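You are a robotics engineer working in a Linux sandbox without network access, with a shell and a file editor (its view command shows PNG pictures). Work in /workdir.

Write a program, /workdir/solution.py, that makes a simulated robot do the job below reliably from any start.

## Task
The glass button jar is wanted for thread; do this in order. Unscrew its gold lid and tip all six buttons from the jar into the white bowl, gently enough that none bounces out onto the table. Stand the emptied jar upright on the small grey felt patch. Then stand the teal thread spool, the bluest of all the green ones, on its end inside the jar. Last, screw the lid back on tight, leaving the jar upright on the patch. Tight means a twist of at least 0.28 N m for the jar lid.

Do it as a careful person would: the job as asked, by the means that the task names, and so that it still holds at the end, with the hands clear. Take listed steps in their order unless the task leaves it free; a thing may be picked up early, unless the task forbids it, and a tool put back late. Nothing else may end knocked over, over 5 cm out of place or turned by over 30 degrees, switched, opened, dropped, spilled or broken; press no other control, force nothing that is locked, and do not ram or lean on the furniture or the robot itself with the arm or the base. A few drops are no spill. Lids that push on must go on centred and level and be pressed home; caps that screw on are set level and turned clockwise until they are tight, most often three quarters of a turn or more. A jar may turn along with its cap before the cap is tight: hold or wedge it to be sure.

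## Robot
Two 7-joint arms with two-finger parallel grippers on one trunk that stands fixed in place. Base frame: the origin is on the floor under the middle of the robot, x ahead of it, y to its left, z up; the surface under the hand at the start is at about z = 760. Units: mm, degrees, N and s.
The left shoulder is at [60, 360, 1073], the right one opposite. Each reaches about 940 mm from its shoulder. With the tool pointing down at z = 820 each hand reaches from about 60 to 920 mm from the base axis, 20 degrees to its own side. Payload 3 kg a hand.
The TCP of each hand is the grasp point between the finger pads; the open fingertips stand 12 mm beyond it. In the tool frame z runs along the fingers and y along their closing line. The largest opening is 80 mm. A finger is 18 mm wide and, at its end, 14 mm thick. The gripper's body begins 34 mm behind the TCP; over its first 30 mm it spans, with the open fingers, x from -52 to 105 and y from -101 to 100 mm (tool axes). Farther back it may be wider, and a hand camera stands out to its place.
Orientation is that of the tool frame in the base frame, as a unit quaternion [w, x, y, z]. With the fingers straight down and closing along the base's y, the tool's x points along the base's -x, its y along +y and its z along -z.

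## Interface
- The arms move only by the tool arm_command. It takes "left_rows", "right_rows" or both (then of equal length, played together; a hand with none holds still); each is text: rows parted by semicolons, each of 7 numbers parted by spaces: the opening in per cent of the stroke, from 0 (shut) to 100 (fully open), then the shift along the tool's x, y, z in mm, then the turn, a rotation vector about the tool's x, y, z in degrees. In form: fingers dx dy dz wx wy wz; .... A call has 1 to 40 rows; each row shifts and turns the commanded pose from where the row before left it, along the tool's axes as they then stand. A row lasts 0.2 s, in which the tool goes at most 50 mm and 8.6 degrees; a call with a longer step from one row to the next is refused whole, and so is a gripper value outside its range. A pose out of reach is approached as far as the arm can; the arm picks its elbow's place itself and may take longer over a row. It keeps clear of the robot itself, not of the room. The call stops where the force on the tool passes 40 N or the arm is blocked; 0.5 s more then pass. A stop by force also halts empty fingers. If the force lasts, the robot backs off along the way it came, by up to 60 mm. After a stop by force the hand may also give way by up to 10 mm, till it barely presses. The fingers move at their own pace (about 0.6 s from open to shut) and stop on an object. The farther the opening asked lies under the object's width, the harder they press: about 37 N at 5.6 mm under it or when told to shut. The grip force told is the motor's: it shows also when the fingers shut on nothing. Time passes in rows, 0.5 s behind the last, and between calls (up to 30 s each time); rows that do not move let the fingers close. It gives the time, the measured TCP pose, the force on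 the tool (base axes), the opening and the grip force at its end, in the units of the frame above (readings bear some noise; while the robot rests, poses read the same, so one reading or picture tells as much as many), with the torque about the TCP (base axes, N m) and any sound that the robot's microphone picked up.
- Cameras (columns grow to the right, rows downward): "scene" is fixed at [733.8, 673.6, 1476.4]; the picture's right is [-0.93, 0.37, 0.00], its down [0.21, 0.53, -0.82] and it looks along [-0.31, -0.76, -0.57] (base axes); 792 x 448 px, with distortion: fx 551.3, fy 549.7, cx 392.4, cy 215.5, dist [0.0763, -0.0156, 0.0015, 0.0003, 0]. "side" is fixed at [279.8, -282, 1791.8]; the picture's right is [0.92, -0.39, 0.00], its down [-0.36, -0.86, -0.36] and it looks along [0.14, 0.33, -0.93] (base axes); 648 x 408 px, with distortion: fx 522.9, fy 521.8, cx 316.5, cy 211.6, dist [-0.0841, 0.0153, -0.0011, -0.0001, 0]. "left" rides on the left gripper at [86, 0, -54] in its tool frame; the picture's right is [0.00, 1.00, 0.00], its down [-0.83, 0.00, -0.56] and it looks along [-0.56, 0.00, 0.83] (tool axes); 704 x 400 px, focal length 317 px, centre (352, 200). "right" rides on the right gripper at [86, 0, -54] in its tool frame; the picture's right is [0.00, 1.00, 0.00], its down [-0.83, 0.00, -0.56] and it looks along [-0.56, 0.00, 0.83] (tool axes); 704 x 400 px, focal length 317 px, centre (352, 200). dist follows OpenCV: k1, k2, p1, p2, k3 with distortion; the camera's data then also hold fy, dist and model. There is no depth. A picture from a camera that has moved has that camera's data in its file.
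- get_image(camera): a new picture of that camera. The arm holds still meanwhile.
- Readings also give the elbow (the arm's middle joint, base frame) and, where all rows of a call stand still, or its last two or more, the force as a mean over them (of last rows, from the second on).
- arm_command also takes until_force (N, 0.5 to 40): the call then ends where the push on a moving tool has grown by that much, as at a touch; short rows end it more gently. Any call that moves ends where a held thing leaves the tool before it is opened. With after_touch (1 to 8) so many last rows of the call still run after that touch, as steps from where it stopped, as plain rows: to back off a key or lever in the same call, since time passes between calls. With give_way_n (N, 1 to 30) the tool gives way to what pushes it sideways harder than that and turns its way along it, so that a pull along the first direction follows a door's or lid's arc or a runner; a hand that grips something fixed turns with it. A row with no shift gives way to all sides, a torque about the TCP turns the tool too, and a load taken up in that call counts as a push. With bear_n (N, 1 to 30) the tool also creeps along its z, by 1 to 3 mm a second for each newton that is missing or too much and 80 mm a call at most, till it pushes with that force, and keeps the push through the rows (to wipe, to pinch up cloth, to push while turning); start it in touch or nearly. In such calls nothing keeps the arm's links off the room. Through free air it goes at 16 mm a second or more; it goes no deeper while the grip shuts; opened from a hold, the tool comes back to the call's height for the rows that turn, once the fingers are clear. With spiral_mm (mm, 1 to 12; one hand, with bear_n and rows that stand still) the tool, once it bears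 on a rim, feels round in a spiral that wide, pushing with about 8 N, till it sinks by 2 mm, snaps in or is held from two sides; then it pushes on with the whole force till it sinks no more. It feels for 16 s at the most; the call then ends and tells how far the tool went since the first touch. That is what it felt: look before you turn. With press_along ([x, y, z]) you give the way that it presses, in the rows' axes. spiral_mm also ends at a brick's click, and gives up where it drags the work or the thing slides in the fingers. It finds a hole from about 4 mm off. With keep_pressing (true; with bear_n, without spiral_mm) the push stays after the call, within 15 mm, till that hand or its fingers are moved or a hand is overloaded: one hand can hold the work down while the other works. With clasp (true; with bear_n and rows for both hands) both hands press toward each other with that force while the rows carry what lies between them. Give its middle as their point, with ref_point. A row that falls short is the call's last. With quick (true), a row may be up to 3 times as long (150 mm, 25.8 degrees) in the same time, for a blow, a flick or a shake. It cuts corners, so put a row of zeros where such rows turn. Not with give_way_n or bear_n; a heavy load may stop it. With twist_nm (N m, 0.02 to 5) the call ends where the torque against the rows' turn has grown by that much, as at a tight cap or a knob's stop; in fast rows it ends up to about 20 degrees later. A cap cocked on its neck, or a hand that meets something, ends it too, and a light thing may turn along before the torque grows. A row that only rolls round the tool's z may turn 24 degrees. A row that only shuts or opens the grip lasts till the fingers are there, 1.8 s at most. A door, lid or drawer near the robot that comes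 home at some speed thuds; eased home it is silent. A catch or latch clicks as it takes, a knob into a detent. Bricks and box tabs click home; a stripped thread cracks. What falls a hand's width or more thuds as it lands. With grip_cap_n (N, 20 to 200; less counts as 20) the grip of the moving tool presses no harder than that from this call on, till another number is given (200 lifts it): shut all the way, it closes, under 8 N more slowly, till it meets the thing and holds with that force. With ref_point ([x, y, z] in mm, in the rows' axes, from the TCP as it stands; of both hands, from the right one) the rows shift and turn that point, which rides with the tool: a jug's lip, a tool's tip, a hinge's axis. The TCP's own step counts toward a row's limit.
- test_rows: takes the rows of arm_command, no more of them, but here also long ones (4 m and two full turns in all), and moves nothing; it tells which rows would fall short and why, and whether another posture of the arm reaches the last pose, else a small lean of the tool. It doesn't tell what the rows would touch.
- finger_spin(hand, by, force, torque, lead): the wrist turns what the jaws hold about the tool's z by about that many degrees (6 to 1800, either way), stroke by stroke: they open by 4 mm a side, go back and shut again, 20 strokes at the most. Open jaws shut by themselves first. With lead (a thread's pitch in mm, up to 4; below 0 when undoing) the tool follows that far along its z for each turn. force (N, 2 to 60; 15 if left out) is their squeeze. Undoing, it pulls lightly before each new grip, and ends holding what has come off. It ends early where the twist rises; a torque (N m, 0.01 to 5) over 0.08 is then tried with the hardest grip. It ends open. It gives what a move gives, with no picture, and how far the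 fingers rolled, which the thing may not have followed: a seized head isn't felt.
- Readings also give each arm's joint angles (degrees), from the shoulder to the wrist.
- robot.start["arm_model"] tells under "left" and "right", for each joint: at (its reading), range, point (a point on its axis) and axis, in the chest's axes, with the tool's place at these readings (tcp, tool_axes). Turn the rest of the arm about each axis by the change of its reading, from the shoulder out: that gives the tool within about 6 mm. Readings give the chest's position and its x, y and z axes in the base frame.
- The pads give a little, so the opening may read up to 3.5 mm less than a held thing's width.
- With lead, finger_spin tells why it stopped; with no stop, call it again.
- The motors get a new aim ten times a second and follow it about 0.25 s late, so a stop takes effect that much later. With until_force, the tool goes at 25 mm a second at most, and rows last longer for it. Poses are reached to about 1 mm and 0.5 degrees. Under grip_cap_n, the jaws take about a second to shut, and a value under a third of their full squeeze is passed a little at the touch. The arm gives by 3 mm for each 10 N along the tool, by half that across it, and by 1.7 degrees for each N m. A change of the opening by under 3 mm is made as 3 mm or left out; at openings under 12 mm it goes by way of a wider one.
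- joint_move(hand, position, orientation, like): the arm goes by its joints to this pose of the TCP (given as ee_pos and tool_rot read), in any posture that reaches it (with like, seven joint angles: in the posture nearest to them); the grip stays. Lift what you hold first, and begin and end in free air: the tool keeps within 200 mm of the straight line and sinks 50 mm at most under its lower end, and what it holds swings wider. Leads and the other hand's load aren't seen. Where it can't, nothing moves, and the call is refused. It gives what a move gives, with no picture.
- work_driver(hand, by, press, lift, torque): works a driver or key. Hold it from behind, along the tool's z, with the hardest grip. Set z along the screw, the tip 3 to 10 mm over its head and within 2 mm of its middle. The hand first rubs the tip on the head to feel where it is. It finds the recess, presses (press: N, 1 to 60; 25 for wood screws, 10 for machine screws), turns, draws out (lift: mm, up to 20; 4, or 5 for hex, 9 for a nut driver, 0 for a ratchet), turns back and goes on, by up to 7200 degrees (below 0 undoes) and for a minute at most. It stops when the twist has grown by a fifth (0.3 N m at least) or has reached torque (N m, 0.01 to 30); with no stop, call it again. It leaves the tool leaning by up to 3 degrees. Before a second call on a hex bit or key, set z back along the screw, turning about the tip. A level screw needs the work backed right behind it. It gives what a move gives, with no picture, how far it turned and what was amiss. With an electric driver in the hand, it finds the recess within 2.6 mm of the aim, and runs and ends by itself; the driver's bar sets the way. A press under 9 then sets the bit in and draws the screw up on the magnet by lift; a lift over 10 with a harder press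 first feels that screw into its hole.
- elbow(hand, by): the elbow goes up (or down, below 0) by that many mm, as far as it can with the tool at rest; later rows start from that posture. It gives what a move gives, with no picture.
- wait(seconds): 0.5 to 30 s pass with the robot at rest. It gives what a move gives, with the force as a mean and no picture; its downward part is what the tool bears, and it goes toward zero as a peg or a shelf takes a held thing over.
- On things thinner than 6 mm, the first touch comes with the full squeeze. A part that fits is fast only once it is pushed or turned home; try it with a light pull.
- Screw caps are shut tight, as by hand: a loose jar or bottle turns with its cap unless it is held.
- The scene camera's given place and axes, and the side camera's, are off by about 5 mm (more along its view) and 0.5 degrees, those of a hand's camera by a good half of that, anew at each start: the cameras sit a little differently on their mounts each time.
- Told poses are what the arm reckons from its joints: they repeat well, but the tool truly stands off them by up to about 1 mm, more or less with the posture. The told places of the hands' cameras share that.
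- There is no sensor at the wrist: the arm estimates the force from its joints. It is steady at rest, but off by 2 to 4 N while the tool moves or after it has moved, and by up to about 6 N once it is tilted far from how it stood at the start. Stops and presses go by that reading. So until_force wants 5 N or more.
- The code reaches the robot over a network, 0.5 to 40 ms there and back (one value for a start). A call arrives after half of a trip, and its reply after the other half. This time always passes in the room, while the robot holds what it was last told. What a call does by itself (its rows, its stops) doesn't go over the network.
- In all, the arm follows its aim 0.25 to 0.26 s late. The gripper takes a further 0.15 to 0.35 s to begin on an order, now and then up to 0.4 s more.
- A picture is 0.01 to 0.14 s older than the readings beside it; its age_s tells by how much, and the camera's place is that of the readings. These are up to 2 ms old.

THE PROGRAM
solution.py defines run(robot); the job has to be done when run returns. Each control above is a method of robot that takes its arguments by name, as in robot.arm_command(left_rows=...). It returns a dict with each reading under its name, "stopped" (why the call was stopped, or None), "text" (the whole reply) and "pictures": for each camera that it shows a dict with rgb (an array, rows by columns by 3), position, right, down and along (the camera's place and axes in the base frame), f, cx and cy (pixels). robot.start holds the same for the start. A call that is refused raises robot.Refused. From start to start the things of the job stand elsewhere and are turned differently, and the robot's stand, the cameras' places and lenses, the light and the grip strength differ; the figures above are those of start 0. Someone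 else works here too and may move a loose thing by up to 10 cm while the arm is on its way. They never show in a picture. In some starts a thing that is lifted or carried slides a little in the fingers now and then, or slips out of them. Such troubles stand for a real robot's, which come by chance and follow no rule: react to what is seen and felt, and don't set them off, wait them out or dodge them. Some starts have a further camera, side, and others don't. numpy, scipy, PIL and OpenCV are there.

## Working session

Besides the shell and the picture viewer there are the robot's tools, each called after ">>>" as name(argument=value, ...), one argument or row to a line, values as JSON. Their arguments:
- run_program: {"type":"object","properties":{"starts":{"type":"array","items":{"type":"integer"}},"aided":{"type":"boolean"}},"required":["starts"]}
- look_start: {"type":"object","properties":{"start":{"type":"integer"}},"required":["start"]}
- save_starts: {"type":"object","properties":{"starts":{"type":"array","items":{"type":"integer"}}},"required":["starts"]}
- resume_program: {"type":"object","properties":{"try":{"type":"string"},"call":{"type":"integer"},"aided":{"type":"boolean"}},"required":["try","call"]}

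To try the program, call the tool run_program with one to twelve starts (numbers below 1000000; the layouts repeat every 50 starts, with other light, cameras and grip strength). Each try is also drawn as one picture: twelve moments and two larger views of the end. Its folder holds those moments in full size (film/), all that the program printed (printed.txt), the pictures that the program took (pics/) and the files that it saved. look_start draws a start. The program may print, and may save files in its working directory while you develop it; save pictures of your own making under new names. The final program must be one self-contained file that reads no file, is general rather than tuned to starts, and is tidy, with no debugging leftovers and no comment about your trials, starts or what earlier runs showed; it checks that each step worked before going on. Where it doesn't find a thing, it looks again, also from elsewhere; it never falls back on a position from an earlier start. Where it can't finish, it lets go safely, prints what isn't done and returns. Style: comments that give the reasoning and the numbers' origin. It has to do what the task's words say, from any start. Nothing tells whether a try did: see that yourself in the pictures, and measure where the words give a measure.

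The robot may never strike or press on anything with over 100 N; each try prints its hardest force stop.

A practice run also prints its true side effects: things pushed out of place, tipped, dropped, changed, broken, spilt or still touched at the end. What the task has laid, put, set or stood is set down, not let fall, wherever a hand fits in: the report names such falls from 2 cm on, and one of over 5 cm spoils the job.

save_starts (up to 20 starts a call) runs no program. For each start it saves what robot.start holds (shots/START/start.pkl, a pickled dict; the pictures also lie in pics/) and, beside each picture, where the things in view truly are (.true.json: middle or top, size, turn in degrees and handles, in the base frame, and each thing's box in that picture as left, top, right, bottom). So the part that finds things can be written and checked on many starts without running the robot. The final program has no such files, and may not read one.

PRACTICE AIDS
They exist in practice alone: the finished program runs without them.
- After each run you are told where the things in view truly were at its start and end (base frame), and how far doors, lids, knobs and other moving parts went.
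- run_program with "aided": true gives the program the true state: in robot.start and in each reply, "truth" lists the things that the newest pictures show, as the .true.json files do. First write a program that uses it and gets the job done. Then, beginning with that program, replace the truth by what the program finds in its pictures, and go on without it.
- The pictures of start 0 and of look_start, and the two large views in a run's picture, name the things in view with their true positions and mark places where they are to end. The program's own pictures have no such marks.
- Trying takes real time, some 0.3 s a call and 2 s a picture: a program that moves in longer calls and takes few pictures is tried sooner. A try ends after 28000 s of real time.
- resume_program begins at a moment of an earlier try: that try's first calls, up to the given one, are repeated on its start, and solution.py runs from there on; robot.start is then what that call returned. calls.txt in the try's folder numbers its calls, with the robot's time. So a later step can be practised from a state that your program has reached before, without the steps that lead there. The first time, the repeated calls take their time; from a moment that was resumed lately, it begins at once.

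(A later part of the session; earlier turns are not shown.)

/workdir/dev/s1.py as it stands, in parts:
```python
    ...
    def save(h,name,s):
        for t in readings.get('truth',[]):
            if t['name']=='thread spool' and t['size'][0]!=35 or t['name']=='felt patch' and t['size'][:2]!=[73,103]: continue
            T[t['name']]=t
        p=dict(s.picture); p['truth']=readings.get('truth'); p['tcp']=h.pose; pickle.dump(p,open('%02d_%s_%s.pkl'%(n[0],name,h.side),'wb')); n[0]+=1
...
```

>>> run_program(
  starts=[40,41,42,43,44,45,46,47,48,49],
)

```text
start 40: the program ran to its end; ended at 492 s after 333 calls; force stops 0; side effects: none; picture: runs/080_start40/film.png
truly, at the start (base frame, mm): button jar middle [351.0, 27.0, 809.0], turned 61.0 degrees; damping bowl middle [519.0, 74.0, 786.0], turned 27.0 degrees; button middle [358.0, 39.0, 766.0], turned 61.0 degrees; button middle [337.0, 27.0, 766.0], turned 101.0 degrees; button middle [344.0, 39.0, 769.0], turned -179.0 degrees; button middle [344.0, 15.0, 769.0], turned -139.0 degrees; felt patch middle [515.0, 388.0, 761.0], turned -103.0 degrees; thread spool middle [808.0, 139.0, 778.0], turned 31.0 degrees; snap press lever middle [812.0, -210.0, 1070.0], turned to -0.0 degrees (shut 0.0, open 32.0); handwheel middle [755.0, 581.0, 975.0], turned to -0.0 degrees (shut 0.0, open 360.0); bobbin winder shaft middle [745.0, 640.0, 1039.0], turned to 0.0 degrees (shut 0.0, open 360.0); press ram middle [872.0, -210.0, 922.0], slid to -0.0 (shut 0.0, open 39.0); stitch length dial middle [694.0, 651.0, 978.0], turned to -20.0 degrees (shut -60.0, open 60.0); bobbin winder lever middle [737.0, 692.0, 1043.0], slid to 0.0 (shut 0.0, open 20.0); lint roller middle [669.0,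 396.0, 785.0], turned 1.0 degrees; sticky tape roll middle [742.0, -283.0, 805.0], turned -8.0 degrees
truly, at the end (base frame, mm): button jar middle [514.0, 388.0, 812.0], turned 105.0 degrees; damping bowl middle [519.0, 74.0, 786.0], turned 27.0 degrees; button middle [508.0, 63.0, 769.0], turned -24.0 degrees; felt patch middle [516.0, 388.0, 761.0], turned -103.0 degrees; thread spool middle [512.0, 387.0, 795.0], turned -145.0 degrees; jar lid middle [514.0, 388.0, 857.0], turned -140.0 degrees
truly, parts that move: snap press lever turns from 0 (shut) to 32 (open) degrees: -0 at the start, -0 to -0 on the way, -0 at the end; handwheel turns from 0 (shut) to 360 (open) degrees: -0 at the start, -0 to -0 on the way, -0 at the end; bobbin winder shaft turns from 0 (shut) to 360 (open) degrees: 0 at the start, 0 to 0 on the way, 0 at the end; press ram slides from 0 (shut) to 39 (open) mm: -0 at the start, -0 to -0 on the way, -0 at the end; stitch length dial turns from -60 (shut) to 60 (open) degrees: -20 at the start, -20 to -20 on the way, -20 at the end; bobbin winder lever slides from 0 (shut) to 20 (open) mm: 0 at the start, 0 to 0 on the way, 0 at the end; lint roller drum turns from 0 (shut) to 360 (open) degrees: 0 at the start, 0 to 0 on the way, 0 at the end; stitch pattern dial turns from -60 (shut) to 60 (open) degrees: -60 at the start, -60 to -60 on the way, -60 at the end
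The lid is tightened to about 0.70 N m.
Finished, but not all buttons seem to lie in the bowl

start 41: the program ran to its end; ended at 464 s after 323 calls; force stops 0; side effects: none; picture: runs/080_start41/film.png
truly, at the start (base frame, mm): button jar middle [392.0, -39.0, 809.0], turned -42.0 degrees; damping bowl middle [394.0, -279.0, 786.0], turned -21.0 degrees; felt patch middle [473.0, 147.0, 761.0], turned -10.0 degrees; thread spool middle [808.0, 89.0, 778.0], turned 31.0 degrees; snap press lever middle [812.0, -260.0, 1070.0], turned to -0.0 degrees (shut 0.0, open 32.0); press ram middle [872.0, -260.0, 922.0], slid to -0.0 (shut 0.0, open 39.0); sticky tape roll middle [742.0, -333.0, 805.0], turned -8.0 degrees; handwheel middle [755.0, 531.0, 975.0], turned to -0.0 degrees (shut 0.0, open 360.0); tailors chalk middle [602.0, -319.0, 763.0], turned -70.0 degrees; tape dispenser middle [720.0, -330.0, 787.0], turned -8.0 degrees; bobbin winder shaft middle [745.0, 590.0, 1039.0], turned to 0.0 degrees (shut 0.0, open 360.0); moss green thread spool middle [618.0, 228.0, 775.0], turned 34.0 degrees; jar lid middle [392.0, -39.0, 854.0], turned -42.0 degrees; forest green thread spool middle [646.0, 245.0, 775.0], turned 33.0 degrees; lint roller middle [669.0, 346.0, 785.0], turned 1.0 degrees; snap fastener middle [741.0, -193.0, 766.0], turned -90.0 degrees
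truly, at the end (base frame, mm): button jar middle [471.0, 147.0, 812.0], turned -41.0 degrees; damping bowl middle [394.0, -279.0, 786.0], turned -21.0 degrees; button middle [414.0, -302.0, 778.0], turned 132.0 degrees; button middle [399.0, -298.0, 772.0], turned -126.0 degrees; button middle [377.0, -273.0, 769.0], turned 70.0 degrees; button middle [391.0, -304.0, 779.0], turned -49.0 degrees; button middle [396.0, -292.0, 769.0], turned 138.0 degrees; felt patch middle [474.0, 148.0, 761.0], turned -10.0 degrees; thread spool middle [471.0, 147.0, 795.0], turned 164.0 degrees; stitch length dial middle [694.0, 601.0, 978.0], turned to -20.0 degrees (shut -60.0, open 60.0)
truly, parts that move: snap press lever turns from 0 (shut) to 32 (open) degrees: -0 at the start, -0 to -0 on the way, -0 at the end; press ram slides from 0 (shut) to 39 (open) mm: -0 at the start, -0 to -0 on the way, -0 at the end; handwheel turns from 0 (shut) to 360 (open) degrees: -0 at the start, -0 to -0 on the way, -0 at the end; bobbin winder shaft turns from 0 (shut) to 360 (open) degrees: 0 at the start, 0 to 0 on the way, 0 at the end; stitch length dial turns from -60 (shut) to 60 (open) degrees: -20 at the start, -20 to -20 on the way, -20 at the end; lint roller drum turns from 0 (shut) to 360 (open) degrees: 0 at the start, 0 to 0 on the way, 0 at the end; stitch pattern dial turns from -60 (shut) to 60 (open) degrees: -60 at the start, -60 to -60 on the way, -60 at the end
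The lid is tightened to about 0.61 N m.
Done.

start 42: the program ran to its end; ended at 488 s after 331 calls; force stops 0; side effects: none; picture: runs/080_start42/film.png
truly, at the start (base frame, mm): button jar middle [398.0, 222.0, 809.0], turned 77.0 degrees; damping bowl middle [442.0, -302.0, 786.0], turned 118.0 degrees; button middle [408.0, 213.0, 766.0], turned 157.0 degrees; felt patch middle [512.0, 169.0, 761.0], turned -144.0 degrees; thread spool middle [858.0, 139.0, 778.0], turned 31.0 degrees; stitch length dial middle [744.0, 651.0, 978.0], turned to -20.0 degrees (shut -60.0, open 60.0); bobbin winder shaft middle [795.0, 640.0, 1039.0], turned to 0.0 degrees (shut 0.0, open 360.0); handwheel middle [805.0, 581.0, 975.0], turned to -0.0 degrees (shut 0.0, open 360.0); snap press lever middle [862.0, -210.0, 1070.0], turned to -0.0 degrees (shut 0.0, open 32.0); bobbin winder lever middle [787.0, 692.0, 1043.0], slid to 0.0 (shut 0.0, open 20.0); stitch pattern dial middle [744.0, 651.0, 895.0], turned to -60.0 degrees (shut -60.0, open 60.0); jar lid middle [398.0, 222.0, 854.0], turned 77.0 degrees; lint roller middle [719.0, 396.0, 785.0], turned 1.0 degrees; felt patch middle [671.0, 485.0, 761.0], turned -85.0 degrees; tailors chalk middle [652.0, -270.0, 763.0], turned -70.0 degrees; speed slider middle [745.0, 800.0, 983.0], slid to 0.0 (shut 0.0, open 40.0)
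truly, at the end (base frame, mm): button jar middle [510.0, 169.0, 812.0], turned 41.0 degrees; damping bowl middle [442.0, -302.0, 786.0], turned 118.0 degrees; button middle [461.0, -297.0, 771.0], turned -82.0 degrees; button middle [460.0, -318.0, 772.0], turned 40.0 degrees; button middle [449.0, -286.0, 769.0], turned -27.0 degrees; button middle [425.0, -313.0, 775.0], turned 63.0 degrees; button middle [439.0, -320.0, 769.0], turned 67.0 degrees; felt patch middle [513.0, 172.0, 761.0], turned -144.0 degrees; thread spool middle [510.0, 169.0, 795.0], turned -156.0 degrees
truly, parts that move: stitch length dial turns from -60 (shut) to 60 (open) degrees: -20 at the start, -20 to -20 on the way, -20 at the end; bobbin winder shaft turns from 0 (shut) to 360 (open) degrees: 0 at the start, 0 to 0 on the way, 0 at the end; handwheel turns from 0 (shut) to 360 (open) degrees: -0 at the start, -0 to -0 on the way, -0 at the end; snap press lever turns from 0 (shut) to 32 (open) degrees: -0 at the start, -0 to -0 on the way, -0 at the end; bobbin winder lever slides from 0 (shut) to 20 (open) mm: 0 at the start, 0 to 0 on the way, 0 at the end; stitch pattern dial turns from -60 (shut) to 60 (open) degrees: -60 at the start, -60 to -60 on the way, -60 at the end; speed slider slides from 0 (shut) to 40 (open) mm: 0 at the start, 0 to 0 on the way, 0 at the end; press ram slides from 0 (shut) to 39 (open) mm: -0 at the start, -0 to -0 on the way, -0 at the end
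The lid is tightened to about 0.88 N m.
Done.

start 43: the program ran to its end; ended at 553 s after 393 calls; force stops 0; side effects: none; picture: runs/080_start43/film.png
truly, at the start (base frame, mm): button jar middle [428.0, 82.0, 809.0], turned 161.0 degrees; damping bowl middle [395.0, -142.0, 786.0], turned 18.0 degrees; button middle [415.0, 86.0, 766.0], turned 161.0 degrees; button middle [431.0, 68.0, 766.0], turned -159.0 degrees; button middle [438.0, 91.0, 766.0], turned -119.0 degrees; button middle [418.0, 73.0, 769.0], turned -79.0 degrees; button middle [441.0, 78.0, 769.0], turned -39.0 degrees; button middle [425.0, 95.0, 769.0], turned 1.0 degrees; felt patch middle [272.0, 66.0, 761.0], turned 145.0 degrees; thread spool middle [758.0, 139.0, 778.0], turned 31.0 degrees; snap press lever middle [762.0, -210.0, 1070.0], turned to -0.0 degrees (shut 0.0, open 32.0); jar lid middle [428.0, 82.0, 854.0], turned 161.0 degrees; moss green thread spool middle [568.0, 278.0, 775.0], turned 34.0 degrees; forest green thread spool middle [596.0, 295.0, 775.0], turned 33.0 degrees; forest green thread spool middle [601.0, 194.0, 775.0], turned 33.0 degrees; forest green thread spool middle [628.0, 208.0, 775.0], turned 33.0 degrees
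truly, at the end (base frame, mm): button jar middle [270.0, 67.0, 812.0], turned 65.0 degrees; damping bowl middle [395.0, -142.0, 786.0], turned 18.0 degrees; button middle [400.0, -124.0, 769.0], turned 13.0 degrees; button middle [414.0, -140.0, 773.0], turned 68.0 degrees; button middle [385.0, -136.0, 778.0], turned -12.0 degrees; button middle [398.0, -155.0, 769.0], turned 164.0 degrees; button middle [407.0, -146.0, 773.0], turned 151.0 degrees; button middle [396.0, -162.0, 773.0], turned 11.0 degrees; felt patch middle [273.0, 68.0, 761.0], turned 145.0 degrees; thread spool middle [270.0, 67.0, 795.0], turned 134.0 degrees; stitch length dial middle [644.0, 651.0, 978.0], turned to -20.0 degrees (shut -60.0, open 60.0); handwheel middle [705.0, 581.0, 975.0], turned to -0.0 degrees (shut 0.0, open 360.0)
truly, parts that move: snap press lever turns from 0 (shut) to 32 (open) degrees: -0 at the start, -0 to -0 on the way, -0 at the end; press ram slides from 0 (shut) to 39 (open) mm: -0 at the start, -0 to -0 on the way, -0 at the end; handwheel turns from 0 (shut) to 360 (open) degrees: -0 at the start, -0 to -0 on the way, -0 at the end; lint roller drum turns from 0 (shut) to 360 (open) degrees: 0 at the start, 0 to 0 on the way, 0 at the end; stitch length dial turns from -60 (shut) to 60 (open) degrees: -20 at the start, -20 to -20 on the way, -20 at the end
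While standing the emptied jar on the felt: the felt was not found
The lid is tightened to about 0.65 N m.
Done.

start 44: the program ran to its end; ended at 473 s after 320 calls; force stops 0; side effects: none; picture: runs/080_start44/film.png
truly, at the start (base frame, mm): button jar middle [486.0, 50.0, 809.0], turned 147.0 degrees; damping bowl middle [500.0, -356.0, 786.0], turned 3.0 degrees; button middle [485.0, 36.0, 766.0], turned -173.0 degrees; button middle [474.0, 44.0, 769.0], turned -93.0 degrees; button middle [498.0, 42.0, 769.0], turned -53.0 degrees; button middle [487.0, 64.0, 769.0], turned -13.0 degrees; felt patch middle [412.0, 153.0, 761.0], turned 105.0 degrees; thread spool middle [808.0, 89.0, 778.0], turned 31.0 degrees; snap press lever middle [812.0, -260.0, 1070.0], turned to -0.0 degrees (shut 0.0, open 32.0); press ram middle [872.0, -260.0, 922.0], slid to -0.0 (shut 0.0, open 39.0); jar lid middle [486.0, 50.0, 854.0], turned 147.0 degrees; moss green thread spool middle [618.0, 228.0, 775.0], turned 34.0 degrees; forest green thread spool middle [646.0, 245.0, 775.0], turned 33.0 degrees; sticky tape roll middle [742.0, -333.0, 805.0], turned -8.0 degrees; forest green thread spool middle [678.0, 158.0, 775.0], turned 33.0 degrees; forest green thread spool middle [651.0, 144.0, 775.0], turned 33.0 degrees
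truly, at the end (base frame, mm): button jar middle [412.0, 155.0, 812.0], turned -154.0 degrees; damping bowl middle [500.0, -356.0, 786.0], turned 3.0 degrees; button middle [491.0, -346.0, 775.0], turned -17.0 degrees; button middle [488.0, -367.0, 769.0], turned -128.0 degrees; button middle [513.0, -344.0, 772.0], turned 44.0 degrees; button middle [481.0, -360.0, 772.0], turned -24.0 degrees; button middle [514.0, -351.0, 769.0], turned -102.0 degrees; felt patch middle [412.0, 156.0, 761.0], turned 105.0 degrees; thread spool middle [412.0, 156.0, 795.0], turned 164.0 degrees; stitch length dial middle [694.0, 601.0, 978.0], turned to -20.0 degrees (shut -60.0, open 60.0)
truly, parts that move: snap press lever turns from 0 (shut) to 32 (open) degrees: -0 at the start, -0 to -0 on the way, -0 at the end; press ram slides from 0 (shut) to 39 (open) mm: -0 at the start, -0 to -0 on the way, -0 at the end; handwheel turns from 0 (shut) to 360 (open) degrees: -0 at the start, -0 to -0 on the way, -0 at the end; stitch length dial turns from -60 (shut) to 60 (open) degrees: -20 at the start, -20 to -20 on the way, -20 at the end; bobbin winder shaft turns from 0 (shut) to 360 (open) degrees: 0 at the start, 0 to 0 on the way, 0 at the end; lint roller drum turns from 0 (shut) to 360 (open) degrees: 0 at the start, 0 to 0 on the way, 0 at the end
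The lid is tightened to about 0.66 N m.
Done.

start 45: the program ran to its end; ended at 486 s after 327 calls; force stops 0; side effects: none; picture: runs/080_start45/film.png
truly, at the start (base frame, mm): button jar middle [542.0, 168.0, 809.0], turned 127.0 degrees; damping bowl middle [360.0, -244.0, 786.0], turned 74.0 degrees; button middle [537.0, 155.0, 766.0], turned 167.0 degrees; button middle [556.0, 170.0, 766.0], turned -153.0 degrees; button middle [528.0, 166.0, 769.0], turned -113.0 degrees; button middle [550.0, 157.0, 769.0], turned -73.0 degrees; button middle [547.0, 181.0, 769.0], turned -33.0 degrees; felt patch middle [329.0, 200.0, 761.0], turned -38.0 degrees; thread spool middle [808.0, 189.0, 778.0], turned 31.0 degrees; snap press lever middle [812.0, -160.0, 1070.0], turned to -0.0 degrees (shut 0.0, open 32.0); jar lid middle [542.0, 168.0, 854.0], turned 127.0 degrees; press ram middle [872.0, -160.0, 922.0], slid to -0.0 (shut 0.0, open 39.0); moss green thread spool middle [618.0, 328.0, 775.0], turned 34.0 degrees; forest green thread spool middle [646.0, 345.0, 775.0], turned 33.0 degrees; lint roller middle [669.0, 446.0, 785.0], turned 1.0 degrees; forest green thread spool middle [651.0, 244.0, 775.0], turned 33.0 degrees
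truly, at the end (base frame, mm): button jar middle [331.0, 204.0, 812.0], turned -84.0 degrees; damping bowl middle [360.0, -244.0, 786.0], turned 74.0 degrees; button middle [367.0, -261.0, 769.0], turned 126.0 degrees; button middle [345.0, -255.0, 769.0], turned 31.0 degrees; button middle [366.0, -230.0, 772.0], turned -88.0 degrees; button middle [345.0, -233.0, 769.0], turned 141.0 degrees; button middle [378.0, -237.0, 769.0], turned -108.0 degrees; button middle [360.0, -261.0, 772.0], turned -86.0 degrees; felt patch middle [331.0, 201.0, 761.0], turned -38.0 degrees; thread spool middle [330.0, 205.0, 795.0], turned 148.0 degrees; jar lid middle [331.0, 204.0, 857.0], turned -82.0 degrees
truly, parts that move: snap press lever turns from 0 (shut) to 32 (open) degrees: -0 at the start, -0 to -0 on the way, -0 at the end; press ram slides from 0 (shut) to 39 (open) mm: -0 at the start, -0 to -0 on the way, -0 at the end; lint roller drum turns from 0 (shut) to 360 (open) degrees: 0 at the start, 0 to 0 on the way, 0 at the end
The lid is tightened to about 0.72 N m.
Done.

start 46: the program ran to its end; ended at 508 s after 352 calls; force stops 0; side effects: none; picture: runs/080_start46/film.png
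truly, at the start (base frame, mm): button jar middle [470.0, 100.0, 809.0], turned -151.0 degrees; damping bowl middle [371.0, -141.0, 786.0], turned -76.0 degrees; button middle [458.0, 93.0, 766.0], turned -151.0 degrees; button middle [482.0, 93.0, 766.0], turned -111.0 degrees; button middle [470.0, 114.0, 766.0], turned -71.0 degrees; button middle [470.0, 86.0, 769.0], turned -31.0 degrees; button middle [482.0, 107.0, 769.0], turned 9.0 degrees; button middle [458.0, 107.0, 769.0], turned 49.0 degrees; felt patch middle [471.0, 398.0, 761.0], turned 79.0 degrees; thread spool middle [808.0, 139.0, 778.0], turned 31.0 degrees; handwheel middle [755.0, 581.0, 975.0], turned to -0.0 degrees (shut 0.0, open 360.0); bobbin winder shaft middle [745.0, 640.0, 1039.0], turned to 0.0 degrees (shut 0.0, open 360.0); snap press lever middle [812.0, -210.0, 1070.0], turned to -0.0 degrees (shut 0.0, open 32.0); stitch length dial middle [694.0, 651.0, 978.0], turned to -20.0 degrees (shut -60.0, open 60.0); jar lid middle [470.0, 100.0, 854.0], turned -151.0 degrees; lint roller middle [669.0, 396.0, 785.0], turned 1.0 degrees
truly, at the end (base frame, mm): button jar middle [468.0, 396.0, 812.0], turned -125.0 degrees; damping bowl middle [371.0, -141.0, 786.0], turned -76.0 degrees; button middle [404.0, -144.0, 776.0], turned 25.0 degrees; button middle [381.0, -158.0, 772.0], turned 180.0 degrees; button middle [349.0, -128.0, 778.0], turned -120.0 degrees; button middle [387.0, -149.0, 776.0], turned -78.0 degrees; button middle [364.0, -142.0, 771.0], turned 88.0 degrees; felt patch middle [471.0, 397.0, 761.0], turned 79.0 degrees; thread spool middle [467.0, 396.0, 795.0], turned -175.0 degrees; jar lid middle [468.0, 396.0, 857.0], turned 58.0 degrees
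truly, parts that move: handwheel turns from 0 (shut) to 360 (open) degrees: -0 at the start, -0 to -0 on the way, -0 at the end; bobbin winder shaft turns from 0 (shut) to 360 (open) degrees: 0 at the start, 0 to 0 on the way, 0 at the end; snap press lever turns from 0 (shut) to 32 (open) degrees: -0 at the start, -0 to -0 on the way, -0 at the end; stitch length dial turns from -60 (shut) to 60 (open) degrees: -20 at the start, -20 to -20 on the way, -20 at the end; press ram slides from 0 (shut) to 39 (open) mm: -0 at the start, -0 to -0 on the way, -0 at the end; lint roller drum turns from 0 (shut) to 360 (open) degrees: 0 at the start, 0 to 0 on the way, 0 at the end; stitch pattern dial turns from -60 (shut) to 60 (open) degrees: -60 at the start, -60 to -60 on the way, -60 at the end; bobbin winder lever slides from 0 (shut) to 20 (open) mm: 0 at the start, 0 to 0 on the way, 0 at the end
While standing the spool in the jar: the left hand was stopped: stopped in row 5 (left hand): the held thing left the tool; the commanded pose is now the measured one
The lid is tightened to about 0.92 N m.
Done.

start 47: the program ran to its end; ended at 532 s after 356 calls; force stops 0; side effects: none; picture: runs/080_start47/film.png
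truly, at the start (base frame, mm): button jar middle [411.0, 139.0, 809.0], turned 106.0 degrees; damping bowl middle [533.0, -330.0, 786.0], turned -153.0 degrees; button middle [401.0, 129.0, 766.0], turned 146.0 degrees; button middle [398.0, 142.0, 769.0], turned -134.0 degrees; felt patch middle [400.0, 270.0, 761.0], turned 7.0 degrees; thread spool middle [858.0, 39.0, 778.0], turned 31.0 degrees; snap press lever middle [862.0, -310.0, 1070.0], turned to -0.0 degrees (shut 0.0, open 32.0); handwheel middle [805.0, 481.0, 975.0], turned to -0.0 degrees (shut 0.0, open 360.0); stitch length dial middle [744.0, 551.0, 978.0], turned to -20.0 degrees (shut -60.0, open 60.0); jar lid middle [411.0, 139.0, 854.0], turned 106.0 degrees; lint roller middle [719.0, 296.0, 785.0], turned 1.0 degrees; tailors chalk middle [652.0, -370.0, 763.0], turned -70.0 degrees; bobbin winder lever middle [787.0, 592.0, 1043.0], slid to 0.0 (shut 0.0, open 20.0); press ram middle [922.0, -310.0, 922.0], slid to -0.0 (shut 0.0, open 39.0); moss green thread spool middle [668.0, 178.0, 775.0], turned 34.0 degrees; snap fastener middle [791.0, -243.0, 766.0], turned -90.0 degrees
truly, at the end (base frame, mm): button jar middle [399.0, 269.0, 812.0], turned 94.0 degrees; damping bowl middle [533.0, -330.0, 786.0], turned -153.0 degrees; button middle [528.0, -340.0, 769.0], turned -81.0 degrees; button middle [549.0, -320.0, 769.0], turned 133.0 degrees; button middle [515.0, -339.0, 772.0], turned -155.0 degrees; button middle [537.0, -331.0, 773.0], turned 55.0 degrees; button middle [555.0, -341.0, 772.0], turned -65.0 degrees; button middle [538.0, -359.0, 774.0], turned 156.0 degrees; felt patch middle [399.0, 272.0, 761.0], turned 7.0 degrees; thread spool middle [399.0, 266.0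, 795.0], turned 178.0 degrees; jar lid middle [399.0, 269.0, 857.0], turned -96.0 degrees
truly, parts that move: snap press lever turns from 0 (shut) to 32 (open) degrees: -0 at the start, -0 to -0 on the way, -0 at the end; handwheel turns from 0 (shut) to 360 (open) degrees: -0 at the start, -0 to -0 on the way, -0 at the end; stitch length dial turns from -60 (shut) to 60 (open) degrees: -20 at the start, -20 to -20 on the way, -20 at the end; bobbin winder lever slides from 0 (shut) to 20 (open) mm: 0 at the start, 0 to 0 on the way, 0 at the end; press ram slides from 0 (shut) to 39 (open) mm: -0 at the start, -0 to -0 on the way, -0 at the end; lint roller drum turns from 0 (shut) to 360 (open) degrees: 0 at the start, 0 to 0 on the way, 0 at the end; stitch pattern dial turns from -60 (shut) to 60 (open) degrees: -60 at the start, -60 to -60 on the way, -60 at the end; power switch slides from 0 (shut) to 22 (open) mm: 0 at the start, 0 to 0 on the way, 0 at the end
While tipping the buttons into the bowl: the jar slid in the fingers
The lid is tightened to about 0.88 N m.
Done.

start 48: the program ran to its end; ended at 768 s after 504 calls; force stops 0; side effects: none; picture: runs/080_start48/film.png
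truly, at the start (base frame, mm): button jar middle [467.0, -65.0, 809.0], turned 118.0 degrees; damping bowl middle [385.0, -209.0, 786.0], turned 66.0 degrees; button middle [460.0, -77.0, 766.0], turned 158.0 degrees; button middle [453.0, -65.0, 769.0], turned -122.0 degrees; button middle [474.0, -77.0, 769.0], turned -82.0 degrees; felt patch middle [374.0, 492.0, 761.0], turned 136.0 degrees; thread spool middle [758.0, 189.0, 778.0], turned 31.0 degrees; snap press lever middle [762.0, -160.0, 1070.0], turned to -0.0 degrees (shut 0.0, open 32.0); jar lid middle [467.0, -65.0, 854.0], turned 118.0 degrees; handwheel middle [705.0, 631.0, 975.0], turned to -0.0 degrees (shut 0.0, open 360.0); forest green thread spool middle [596.0, 345.0, 775.0], turned 33.0 degrees; moss green thread spool middle [568.0, 328.0, 775.0], turned 34.0 degrees; lint roller middle [619.0, 446.0, 785.0], turned 1.0 degrees; bobbin winder shaft middle [695.0, 690.0, 1039.0], turned to 0.0 degrees (shut 0.0, open 360.0); taped forest green thread spool middle [654.0, 276.0, 776.0], turned 33.0 degrees; lint roller drum middle [678.0, 447.0, 785.0], turned to 0.0 degrees (shut 0.0, open 360.0)
truly, at the end (base frame, mm): button jar middle [369.0, 482.0, 812.0], turned -118.0 degrees; damping bowl middle [385.0, -209.0, 786.0], turned 66.0 degrees; button middle [396.0, -198.0, 769.0], turned 114.0 degrees; button middle [377.0, -217.0, 771.0], turned 73.0 degrees; button middle [398.0, -198.0, 772.0], turned -56.0 degrees; button middle [400.0, -221.0, 769.0], turned -158.0 degrees; button middle [381.0, -234.0, 773.0], turned 55.0 degrees; button middle [374.0, -194.0, 769.0], turned 127.0 degrees; felt patch middle [378.0, 497.0, 761.0], turned 138.0 degrees; thread spool middle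 [379.0, 483.0, 795.0], turned -137.0 degrees; jar lid middle [369.0, 482.0, 857.0], turned 83.0 degrees; stitch length dial middle [644.0, 701.0, 978.0], turned to -20.0 degrees (shut -60.0, open 60.0)
truly, parts that move: snap press lever turns from 0 (shut) to 32 (open) degrees: -0 at the start, -0 to -0 on the way, -0 at the end; handwheel turns from 0 (shut) to 360 (open) degrees: -0 at the start, -0 to -0 on the way, -0 at the end; bobbin winder shaft turns from 0 (shut) to 360 (open) degrees: 0 at the start, 0 to 0 on the way, 0 at the end; lint roller drum turns from 0 (shut) to 360 (open) degrees: 0 at the start, 0 to 0 on the way, 0 at the end; press ram slides from 0 (shut) to 39 (open) mm: -0 at the start, -0 to -0 on the way, -0 at the end; stitch length dial turns from -60 (shut) to 60 (open) degrees: -20 at the start, -20 to -20 on the way, -20 at the end; stitch pattern dial turns from -60 (shut) to 60 (open) degrees: -60 at the start, -60 to -60 on the way, -60 at the end; power switch slides from 0 (shut) to 22 (open) mm: 0 at the start, 0 to 0 on the way, 0 at the end
While screwing the lid on: the lid sat crooked
The lid is tightened to about 0.87 N m.
Done.

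start 49: the program ran to its end; ended at 490 s after 336 calls; force stops 0; side effects: none; picture: runs/080_start49/film.png
truly, at the start (base frame, mm): button jar middle [381.0, 127.0, 809.0], turned 63.0 degrees; damping bowl middle [500.0, -180.0, 786.0], turned -179.0 degrees; button middle [389.0, 115.0, 766.0], turned 143.0 degrees; button middle [375.0, 115.0, 769.0], turned -137.0 degrees; felt patch middle [511.0, 335.0, 761.0], turned 15.0 degrees; thread spool middle [808.0, 139.0, 778.0], turned 31.0 degrees; snap press lever middle [812.0, -210.0, 1070.0], turned to -0.0 degrees (shut 0.0, open 32.0); handwheel middle [755.0, 581.0, 975.0], turned to -0.0 degrees (shut 0.0, open 360.0); lint roller middle [669.0, 396.0, 785.0], turned 1.0 degrees; stitch length dial middle [694.0, 651.0, 978.0], turned to -20.0 degrees (shut -60.0, open 60.0); press ram middle [872.0, -210.0, 922.0], slid to -0.0 (shut 0.0, open 39.0); bobbin winder shaft middle [745.0, 640.0, 1039.0], turned to 0.0 degrees (shut 0.0, open 360.0); moss green thread spool middle [618.0, 278.0, 775.0], turned 34.0 degrees; felt patch middle [621.0, 485.0, 761.0], turned -85.0 degrees; forest green thread spool middle [646.0, 295.0, 775.0], turned 33.0 degrees; jar lid middle [381.0, 127.0, 854.0], turned 63.0 degrees
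truly, at the end (base frame, mm): button jar middle [510.0, 337.0, 812.0], turned 66.0 degrees; damping bowl middle [500.0, -180.0, 786.0], turned -179.0 degrees; button middle [508.0, -197.0, 770.0], turned -8.0 degrees; button middle [487.0, -193.0, 769.0], turned -73.0 degrees; button middle [507.0, -163.0, 771.0], turned 170.0 degrees; button middle [525.0, -177.0, 773.0], turned -95.0 degrees; button middle [504.0, -179.0, 771.0], turned -168.0 degrees; button middle [484.0, -170.0, 769.0], turned 65.0 degrees; felt patch middle [511.0, 337.0, 761.0], turned 15.0 degrees; thread spool middle [509.0, 337.0, 795.0], turned -167.0 degrees; jar lid middle [510.0, 337.0, 857.0], turned -77.0 degrees
truly, parts that move: snap press lever turns from 0 (shut) to 32 (open) degrees: -0 at the start, -0 to -0 on the way, -0 at the end; handwheel turns from 0 (shut) to 360 (open) degrees: -0 at the start, -0 to -0 on the way, -0 at the end; stitch length dial turns from -60 (shut) to 60 (open) degrees: -20 at the start, -20 to -20 on the way, -20 at the end; press ram slides from 0 (shut) to 39 (open) mm: -0 at the start, -0 to -0 on the way, -0 at the end; bobbin winder shaft turns from 0 (shut) to 360 (open) degrees: 0 at the start, 0 to 0 on the way, 0 at the end; lint roller drum turns from 0 (shut) to 360 (open) degrees: 0 at the start, 0 to 0 on the way, 0 at the end; stitch pattern dial turns from -60 (shut) to 60 (open) degrees: -60 at the start, -60 to -60 on the way, -60 at the end; bobbin winder lever slides from 0 (shut) to 20 (open) mm: 0 at the start, 0 to 0 on the way, 0 at the end
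The lid is tightened to about 0.63 N m.
Done.
```

View /workdir/runs/080_start40/film.png

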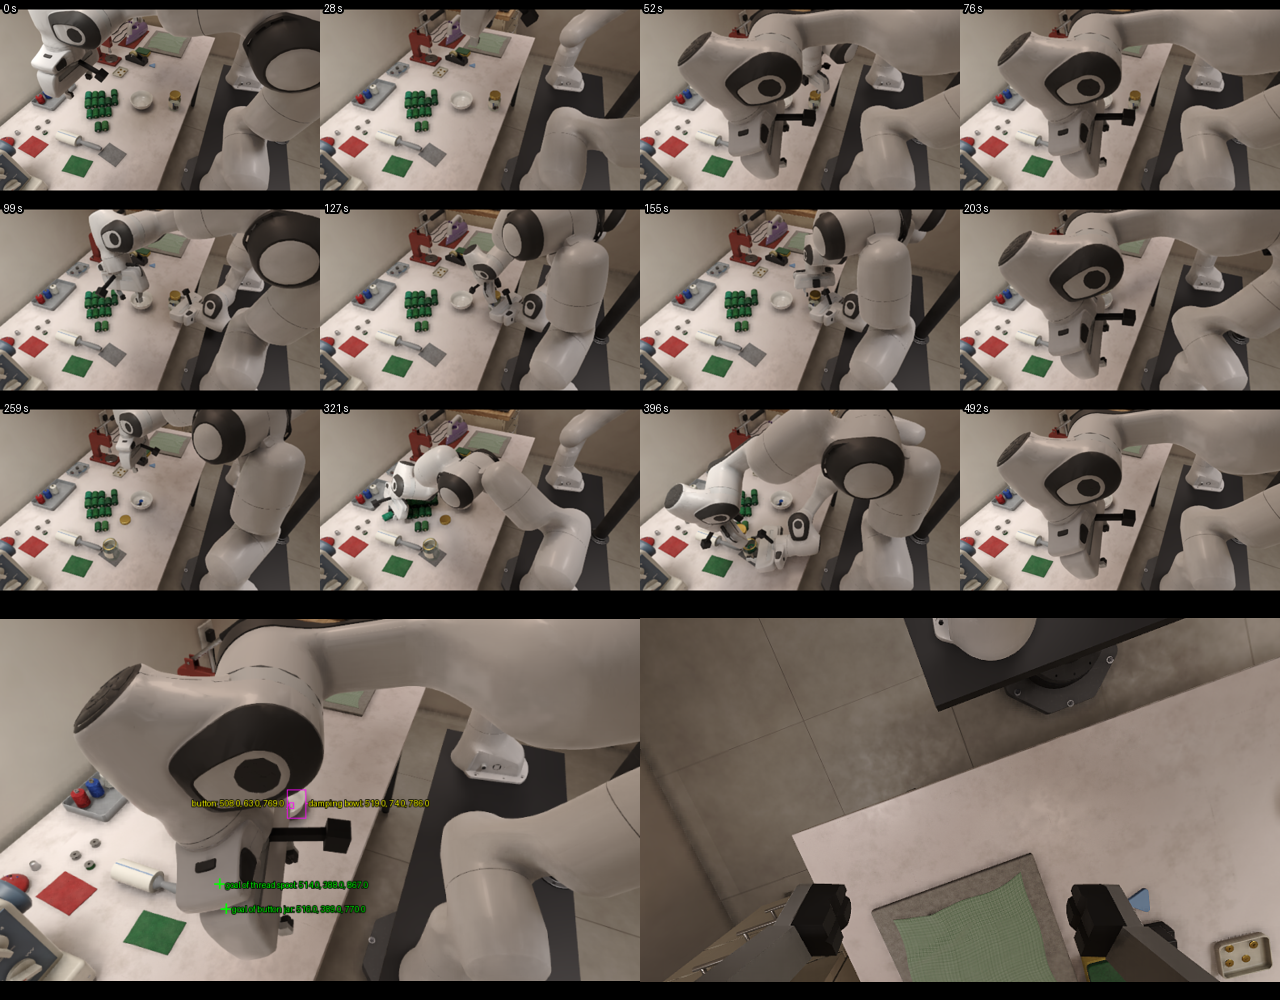

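```bash
cd /workdir; ls runs/080_start40 runs/080_start40/film; ls runs/080_start40/pics | grep png | tr '\n' ' '; cat runs/080_start40/printed.txt; grep -n "def check_bowl" -A45 src/f_job.py
```

```text
runs/080_start40:
calls.txt
film
film.png
pics
printed.txt
solution.py

runs/080_start40/film:
00_0s.png
01_28s.png
02_52s.png
03_76s.png
04_99s.png
05_127s.png
06_155s.png
07_203s.png
08_259s.png
09_321s.png
10_396s.png
11_492s.png
000_left.png 000_right.png 000_scene.png 000_side.png 003_left.png 005_left.png 009_right.png 011_right.png 014_left.png 016_left.png 020_right.png 022_right.png 025_left.png 027_left.png 031_right.png 033_right.png 038_left.png 040_left.png 043_left.png 046_left.png 049_left.png 051_left.png 053_left.png 060_right.png 063_right.png 068_right.png 075_left.png 086_right.png 088_right.png 091_right.png 103_left.png 145_right.png 149_right.png 151_right.png 153_right.png 160_right.png 162_left.png 166_right.png 181_left.png 183_left.png 185_left.png 188_left.png 190_left.png 192_left.png 194_left.png 196_left.png 198_left.png 203_left.png 209_left.png 212_left.png 219_left.png 222_left.png 227_left.png 236_left.png 239_left.png 245_left.png 253_left.png 254_right.png 257_left.png 258_right.png 260_left.png 261_right.png 272_left.png 274_left.png 276_left.png 278_left.png 280_left.png 282_left.png 284_left.png 289_left.png 297_left.png 304_right.png 306_right.png 308_right.png 313_left.png 316_right.png 319_right.png 321_right.png 357_right.png 371_left.png 373_left.png The lid is tightened to about 0.70 N m.
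Finished, but not all buttons seem to lie in the bowl
725:    def check_bowl(self):
726-        """Buttons should show in the bowl and none beside it. A spill can't be undone, only told."""
727-        self.see_bowl()
728-        self.shot.shown[self.shot.cover(JAR_SHAPE + self.jar)] = 0
729-        spots = dark_spots(self.shot, self.bowl, 160)
730-        outside = [p for p in spots if apart(p, self.bowl) > BOWL_R + 15 and apart(p, self.lid) > LID_R + 25
731-                   and not self.on_felt(p, -15) and self.world.bare[cell_of(p)] > 30]
732-        # One button covers about 70 points of the grid.
733-        if (apart(spots, self.bowl) < BOWL_R).sum() < 40 or len(outside) > 40:
734-            self.flaws.append("not all buttons seem to lie in the bowl")
735-
736-    def jar_to_felt(self):
737-        holder = self.holder
738-        for inset in (29, 29, 29, 26, 20):   # its foot has a radius of 29 mm; at last, most of it has to do
739-            self.see_felt()
740-            if holder.cargo != "jar":
741-                self.see_jar()
742-                if self.on_felt(self.jar, inset):
743-                    return
744-                self.shift_jar([self.felt[:3, 3]] if self.capped else self.felt_places())
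745-                continue
746-            self.rest(self.worker)
747-            if not (self.carry_jar(holder, self.felt_places())
748-                    or self.carry_jar(holder, self.workplaces(self.felt[:3, 3]))
749-                    or self.carry_jar(holder, self.free_spots(holder.pose[:3, 3], JAR_R + 20))):
750-                raise Trouble("nowhere to stand the jar")
751-            self.release_jar()
752-            self.rest(holder)
753-        raise Trouble("the jar is not on the felt")
754-
755-    # ---- step 4: the spool stands in the jar
756-
757-    def spool_grips(self):
758-        """Holds on the spool as it lies or stands: (tool pose, spool pose, fit for the jar).
759-
760-        A hold fit for the jar is on the end that will be the top. The spool's z points to that end.
761-        """
762-        centre, axis = self.spool[:3, 3], self.spool[:3, 2]
763-        if abs(axis[2]) > 0.5:
764-            return [(pads_at(centre + (SPOOL_L / 2 - 3) * Z, tool(h, 30)), pose(centre), True)
765-                    for h in range(0, 360, 30)]
766-        taken, grips = obstacles_round(self.shot, self.spool) - centre, []
767-        end = SPOOL_L / 2 - 1
768-        for top in (axis, -axis):
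769-            lengthwise, across = taken @ top, taken @ np.cross(Z, top)
770-            for at, lean in ((end, 30), (end, 36), (0, 0), (0, 15), (0, 30), (10, 33), (8, 38), (8, 42)):
```

```bash
cd /workdir && grep -n "get_image" runs/080_start40/calls.txt | sed -n 28,50p | cut -c1-120; grep -n "check_bowl" src/f_job.py; grep -n "def dark_spots" -A28 src/e_see.py; python3 - <<'E'
from PIL import Image
fs=['145_right','149_right','151_right','153_right','160_right','162_left','166_right','181_left']
im=Image.new('RGB',(1408,1600))
for i,f in enumerate(fs):
    im.paste(Image.open(f'runs/080_start40/pics/{f}.png'),((i%2)*704,(i//2)*400))
im.save('/tmp/m.png')
E
```

```text
120:120 185.4 s get_image
123:123 189.1 s get_image
125:125 192.4 s get_image
127:127 194.4 s get_image
132:132 217.7 s get_image
134:134 220.6 s get_image
138:138 227.9 s get_image
151:151 252.9 s get_image
153:153 255.1 s get_image
155:155 256.5 s get_image
157:157 259.1 s get_image
159:159 262.1 s get_image
161:161 263.7 s get_image
163:163 265.1 s get_image
165:165 266.4 s get_image
167:167 268.6 s get_image
171:171 273.9 s get_image
177:177 283.3 s get_image
180:180 285.2 s get_image
186:186 293.0 s get_image
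189:189 295.6 s get_image
194:194 302.8 s get_image
202:202 314.7 s get_image
723:        self.check_bowl()
725:    def check_bowl(self):
275:def dark_spots(shot, near, reach):
276-    """Places, on a 2 mm grid, where something small and dark lies on white, as most of the buttons do."""
277-    values, valid, points = shot.plan(np.log(blur(shot.rgb, 1.0).min(2) + 8), TABLE + 6, near, reach, 2.0)
278-    dark = ndimage.grey_closing(values, (25, 25)) - values > 0.5
279-    return points[ndimage.binary_opening(dark & valid, iterations=2)]
280-
281-
282-def bluest_green(shot, near, reach):
283-    """The bluest patch of green thread as wide as a spool: its middle, its blueness, and the next one's."""
284-    green, blue = greens(shot, 1.0)
285-    values, valid, points = shot.plan(np.dstack([green, green * blue]), TABLE + 25, near, reach + 15, 2.0)
286-    patch = np.hypot(*stencil(12, 2.0)) < 12
287-    share, blueness = (mean_under(v, valid, patch) for v in values.transpose(2, 0, 1))
288-    solid = mean_under(ndimage.binary_fill_holes(values[..., 0] > 0.5), valid, patch)   # the core leaves a hole
289-    score = blueness / np.maximum(share, 0.5) * (solid > 0.85)
290-    centre, best = peak(score, points)
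291-    return centre, best, score[apart(points, centre) > SPOOL_L].max()
292-
293-
294-def teal_among_greens(views):
295-    """Place of the bluest green spool, and the blueness that divides it from the other greens.
296-
297-    The light's colour shifts them all, so the divide is set halfway between the bluest and the
298-    next, and 0.03 lower for the arm's shadow. Gives None if no spool stands out.
299-    """
300-    finds = [bluest_green(shot, middle, 650) for shot, middle in views]
301-    place, best, _ = max(finds, key=lambda find: find[1])
302-    halfway = [(first + second) / 2 for p, first, second in finds if apart(p, place) < SPOOL_L and first > second > 0]
303-    return (place, np.median(halfway) - 0.03) if halfway and best > 0.5 else (None, 0.55)
```

View /tmp/m.png

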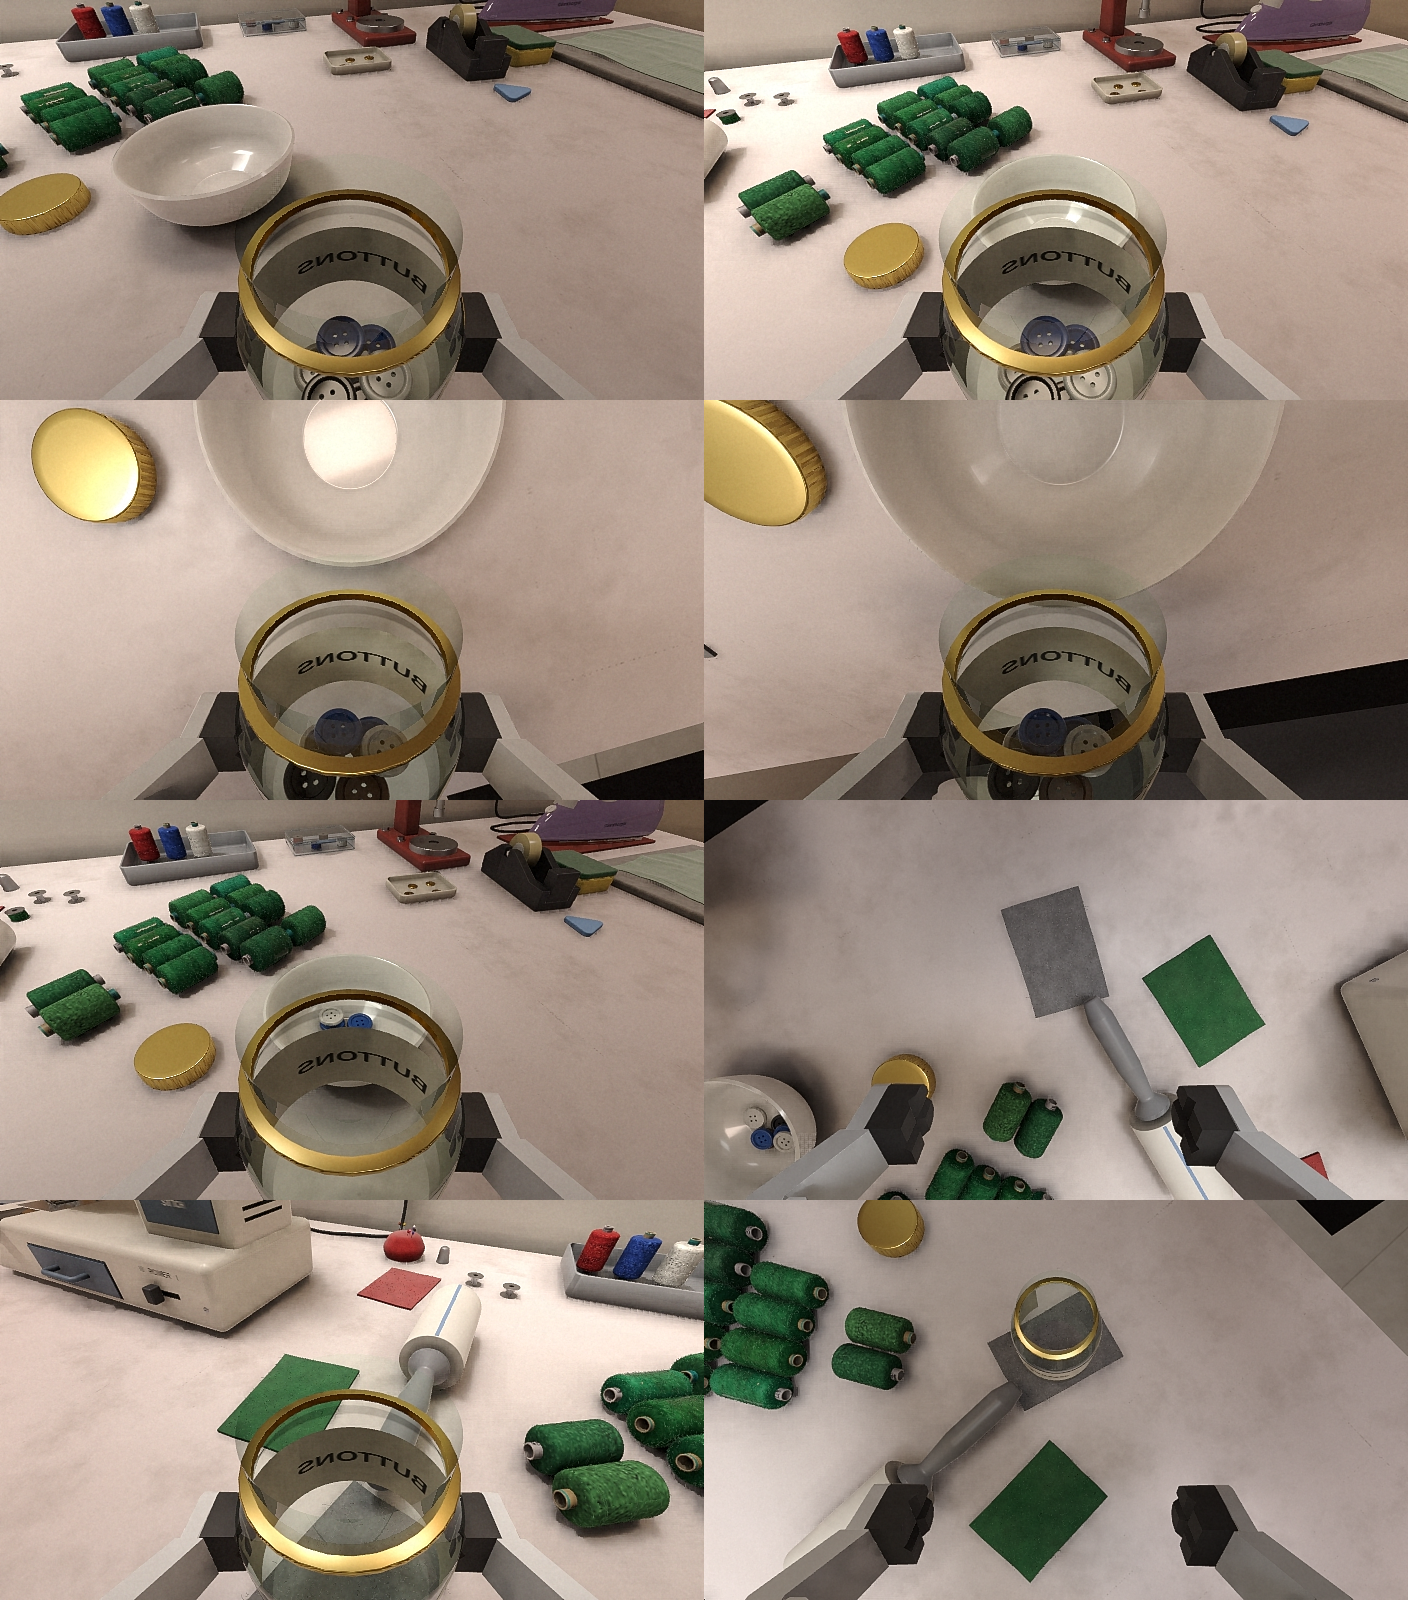

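```bash
cd /workdir && sed -n 690,724p src/f_job.py; grep -n "def see_bowl" -A22 src/f_job.py; python3 - <<'E'
from PIL import Image
fs=['183_left','185_left','188_left','190_left','192_left','194_left','196_left','198_left']
im=Image.new('RGB',(1408,1600))
for i,f in enumerate(fs):
    im.paste(Image.open(f'runs/080_start40/pics/{f}.png'),((i%2)*704,(i//2)*400))
im.save('/tmp/m.png')
E
```

```text
        falls = [np.mean([(T @ holder.held @ (0, 0, JAR_H, 1))[2] for T in tip[10:15]]) - TABLE for tip in tips]
        ways, costs, paths = zip(*[(way, cost + fall / 10, path + tip[1:]) for way, tip, fall in zip(ways, tips, falls)
                                   for cost, path in self.level_paths(holder, tip[:1])])
        clear = []
        for cost, i, postures in holder.rank(paths, True, costs, skip=("bowl",)):
            # Jar and arm must keep off the bowl on their way there; only when tipped may the jar dip in.
            carry = len(densify([holder.pose, *paths[i][:4]], 45, 12))
            cost += holder.strain(postures[None, 1:carry])[0] / 2
            if np.isfinite(cost + holder.strain(postures[None, carry:], load=NO_LOAD)[0]):
                clear.append((cost, i))
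        for _, i in sorted(clear):
            if holder.can_follow(paths[i]):
                return ways[i], paths[i][:4]
        raise Trouble("no way to pour from this hold")

    # ---- step 3: the jar stands on the felt

    def felt_places(self):
        """The felt's middle, or a place along it if only that lets both hands work there later."""
        middle, along = self.felt[:3, 3], self.felt[:3, 0]
        places = (middle, middle + 14 * along, middle - 14 * along)   # the jar has 19 mm to spare that way
        return next(([p] for p in places if self.holds(p, CLOSING)), [middle])

    def check_empty(self):
        """Look straight down into the jar on the felt, and tip it again if a button stayed in."""
        for again in range(3):
            if again:
                self.pour()
            self.jar_to_felt()
            if not buttons_in(self.worker.look(self.jar + LID_TOP * Z, 150, (0,)), self.jar):
                break
        else:
            self.flaws.append("something still showed in the jar after it was tipped three times")
        self.check_bowl()

259:    def see_bowl(self):
260-        self.set_bowl(self.locate("bowl", lambda *view: find_bowl(*view)[0], self.bowl, TABLE + BOWL_H, 300)[:3, 3])
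261-
262-    def set_bowl(self, p):
263-        self.bowl = p
264-        self.world.things["bowl"] = (p, BOWL_R, BOWL_H)
265-
266-    def see_felt(self):
267-        def round_the_jar(shot, near, reach):
268-            if "jar" in self.world.things:
269-                shot.shown[shot.cover(JAR_SHAPE + self.jar)] = 0
270-            jar = self.holder.pose[:3, 3] if self.holder.cargo else self.jar
271-            return find_felt(shot, near, reach, jar, self.felt)[0]
272-
273-        guess, directions = None if self.felt is None else self.felt[:3, 3], {}
274-        if self.on_felt(self.jar, -20):   # with the jar on it, most of it shows from beside a long edge
275-            along = heading_of(self.felt[:3, 0])
276-            directions = dict(headings=[along + a for a in (60, 90, 120, 240, 270, 300)], slants=(25, -25, 12, -12))
277-        self.felt = self.locate("felt", round_the_jar, guess, TABLE, 290, **directions)
278-
279-    def see_lid(self):
280-        def lying(shot, near, reach):
281-            T = find_lid(shot, TABLE + LID_H, near, reach, slack=(5, 5, 2, 0.01, 0.01, 0.01))
```

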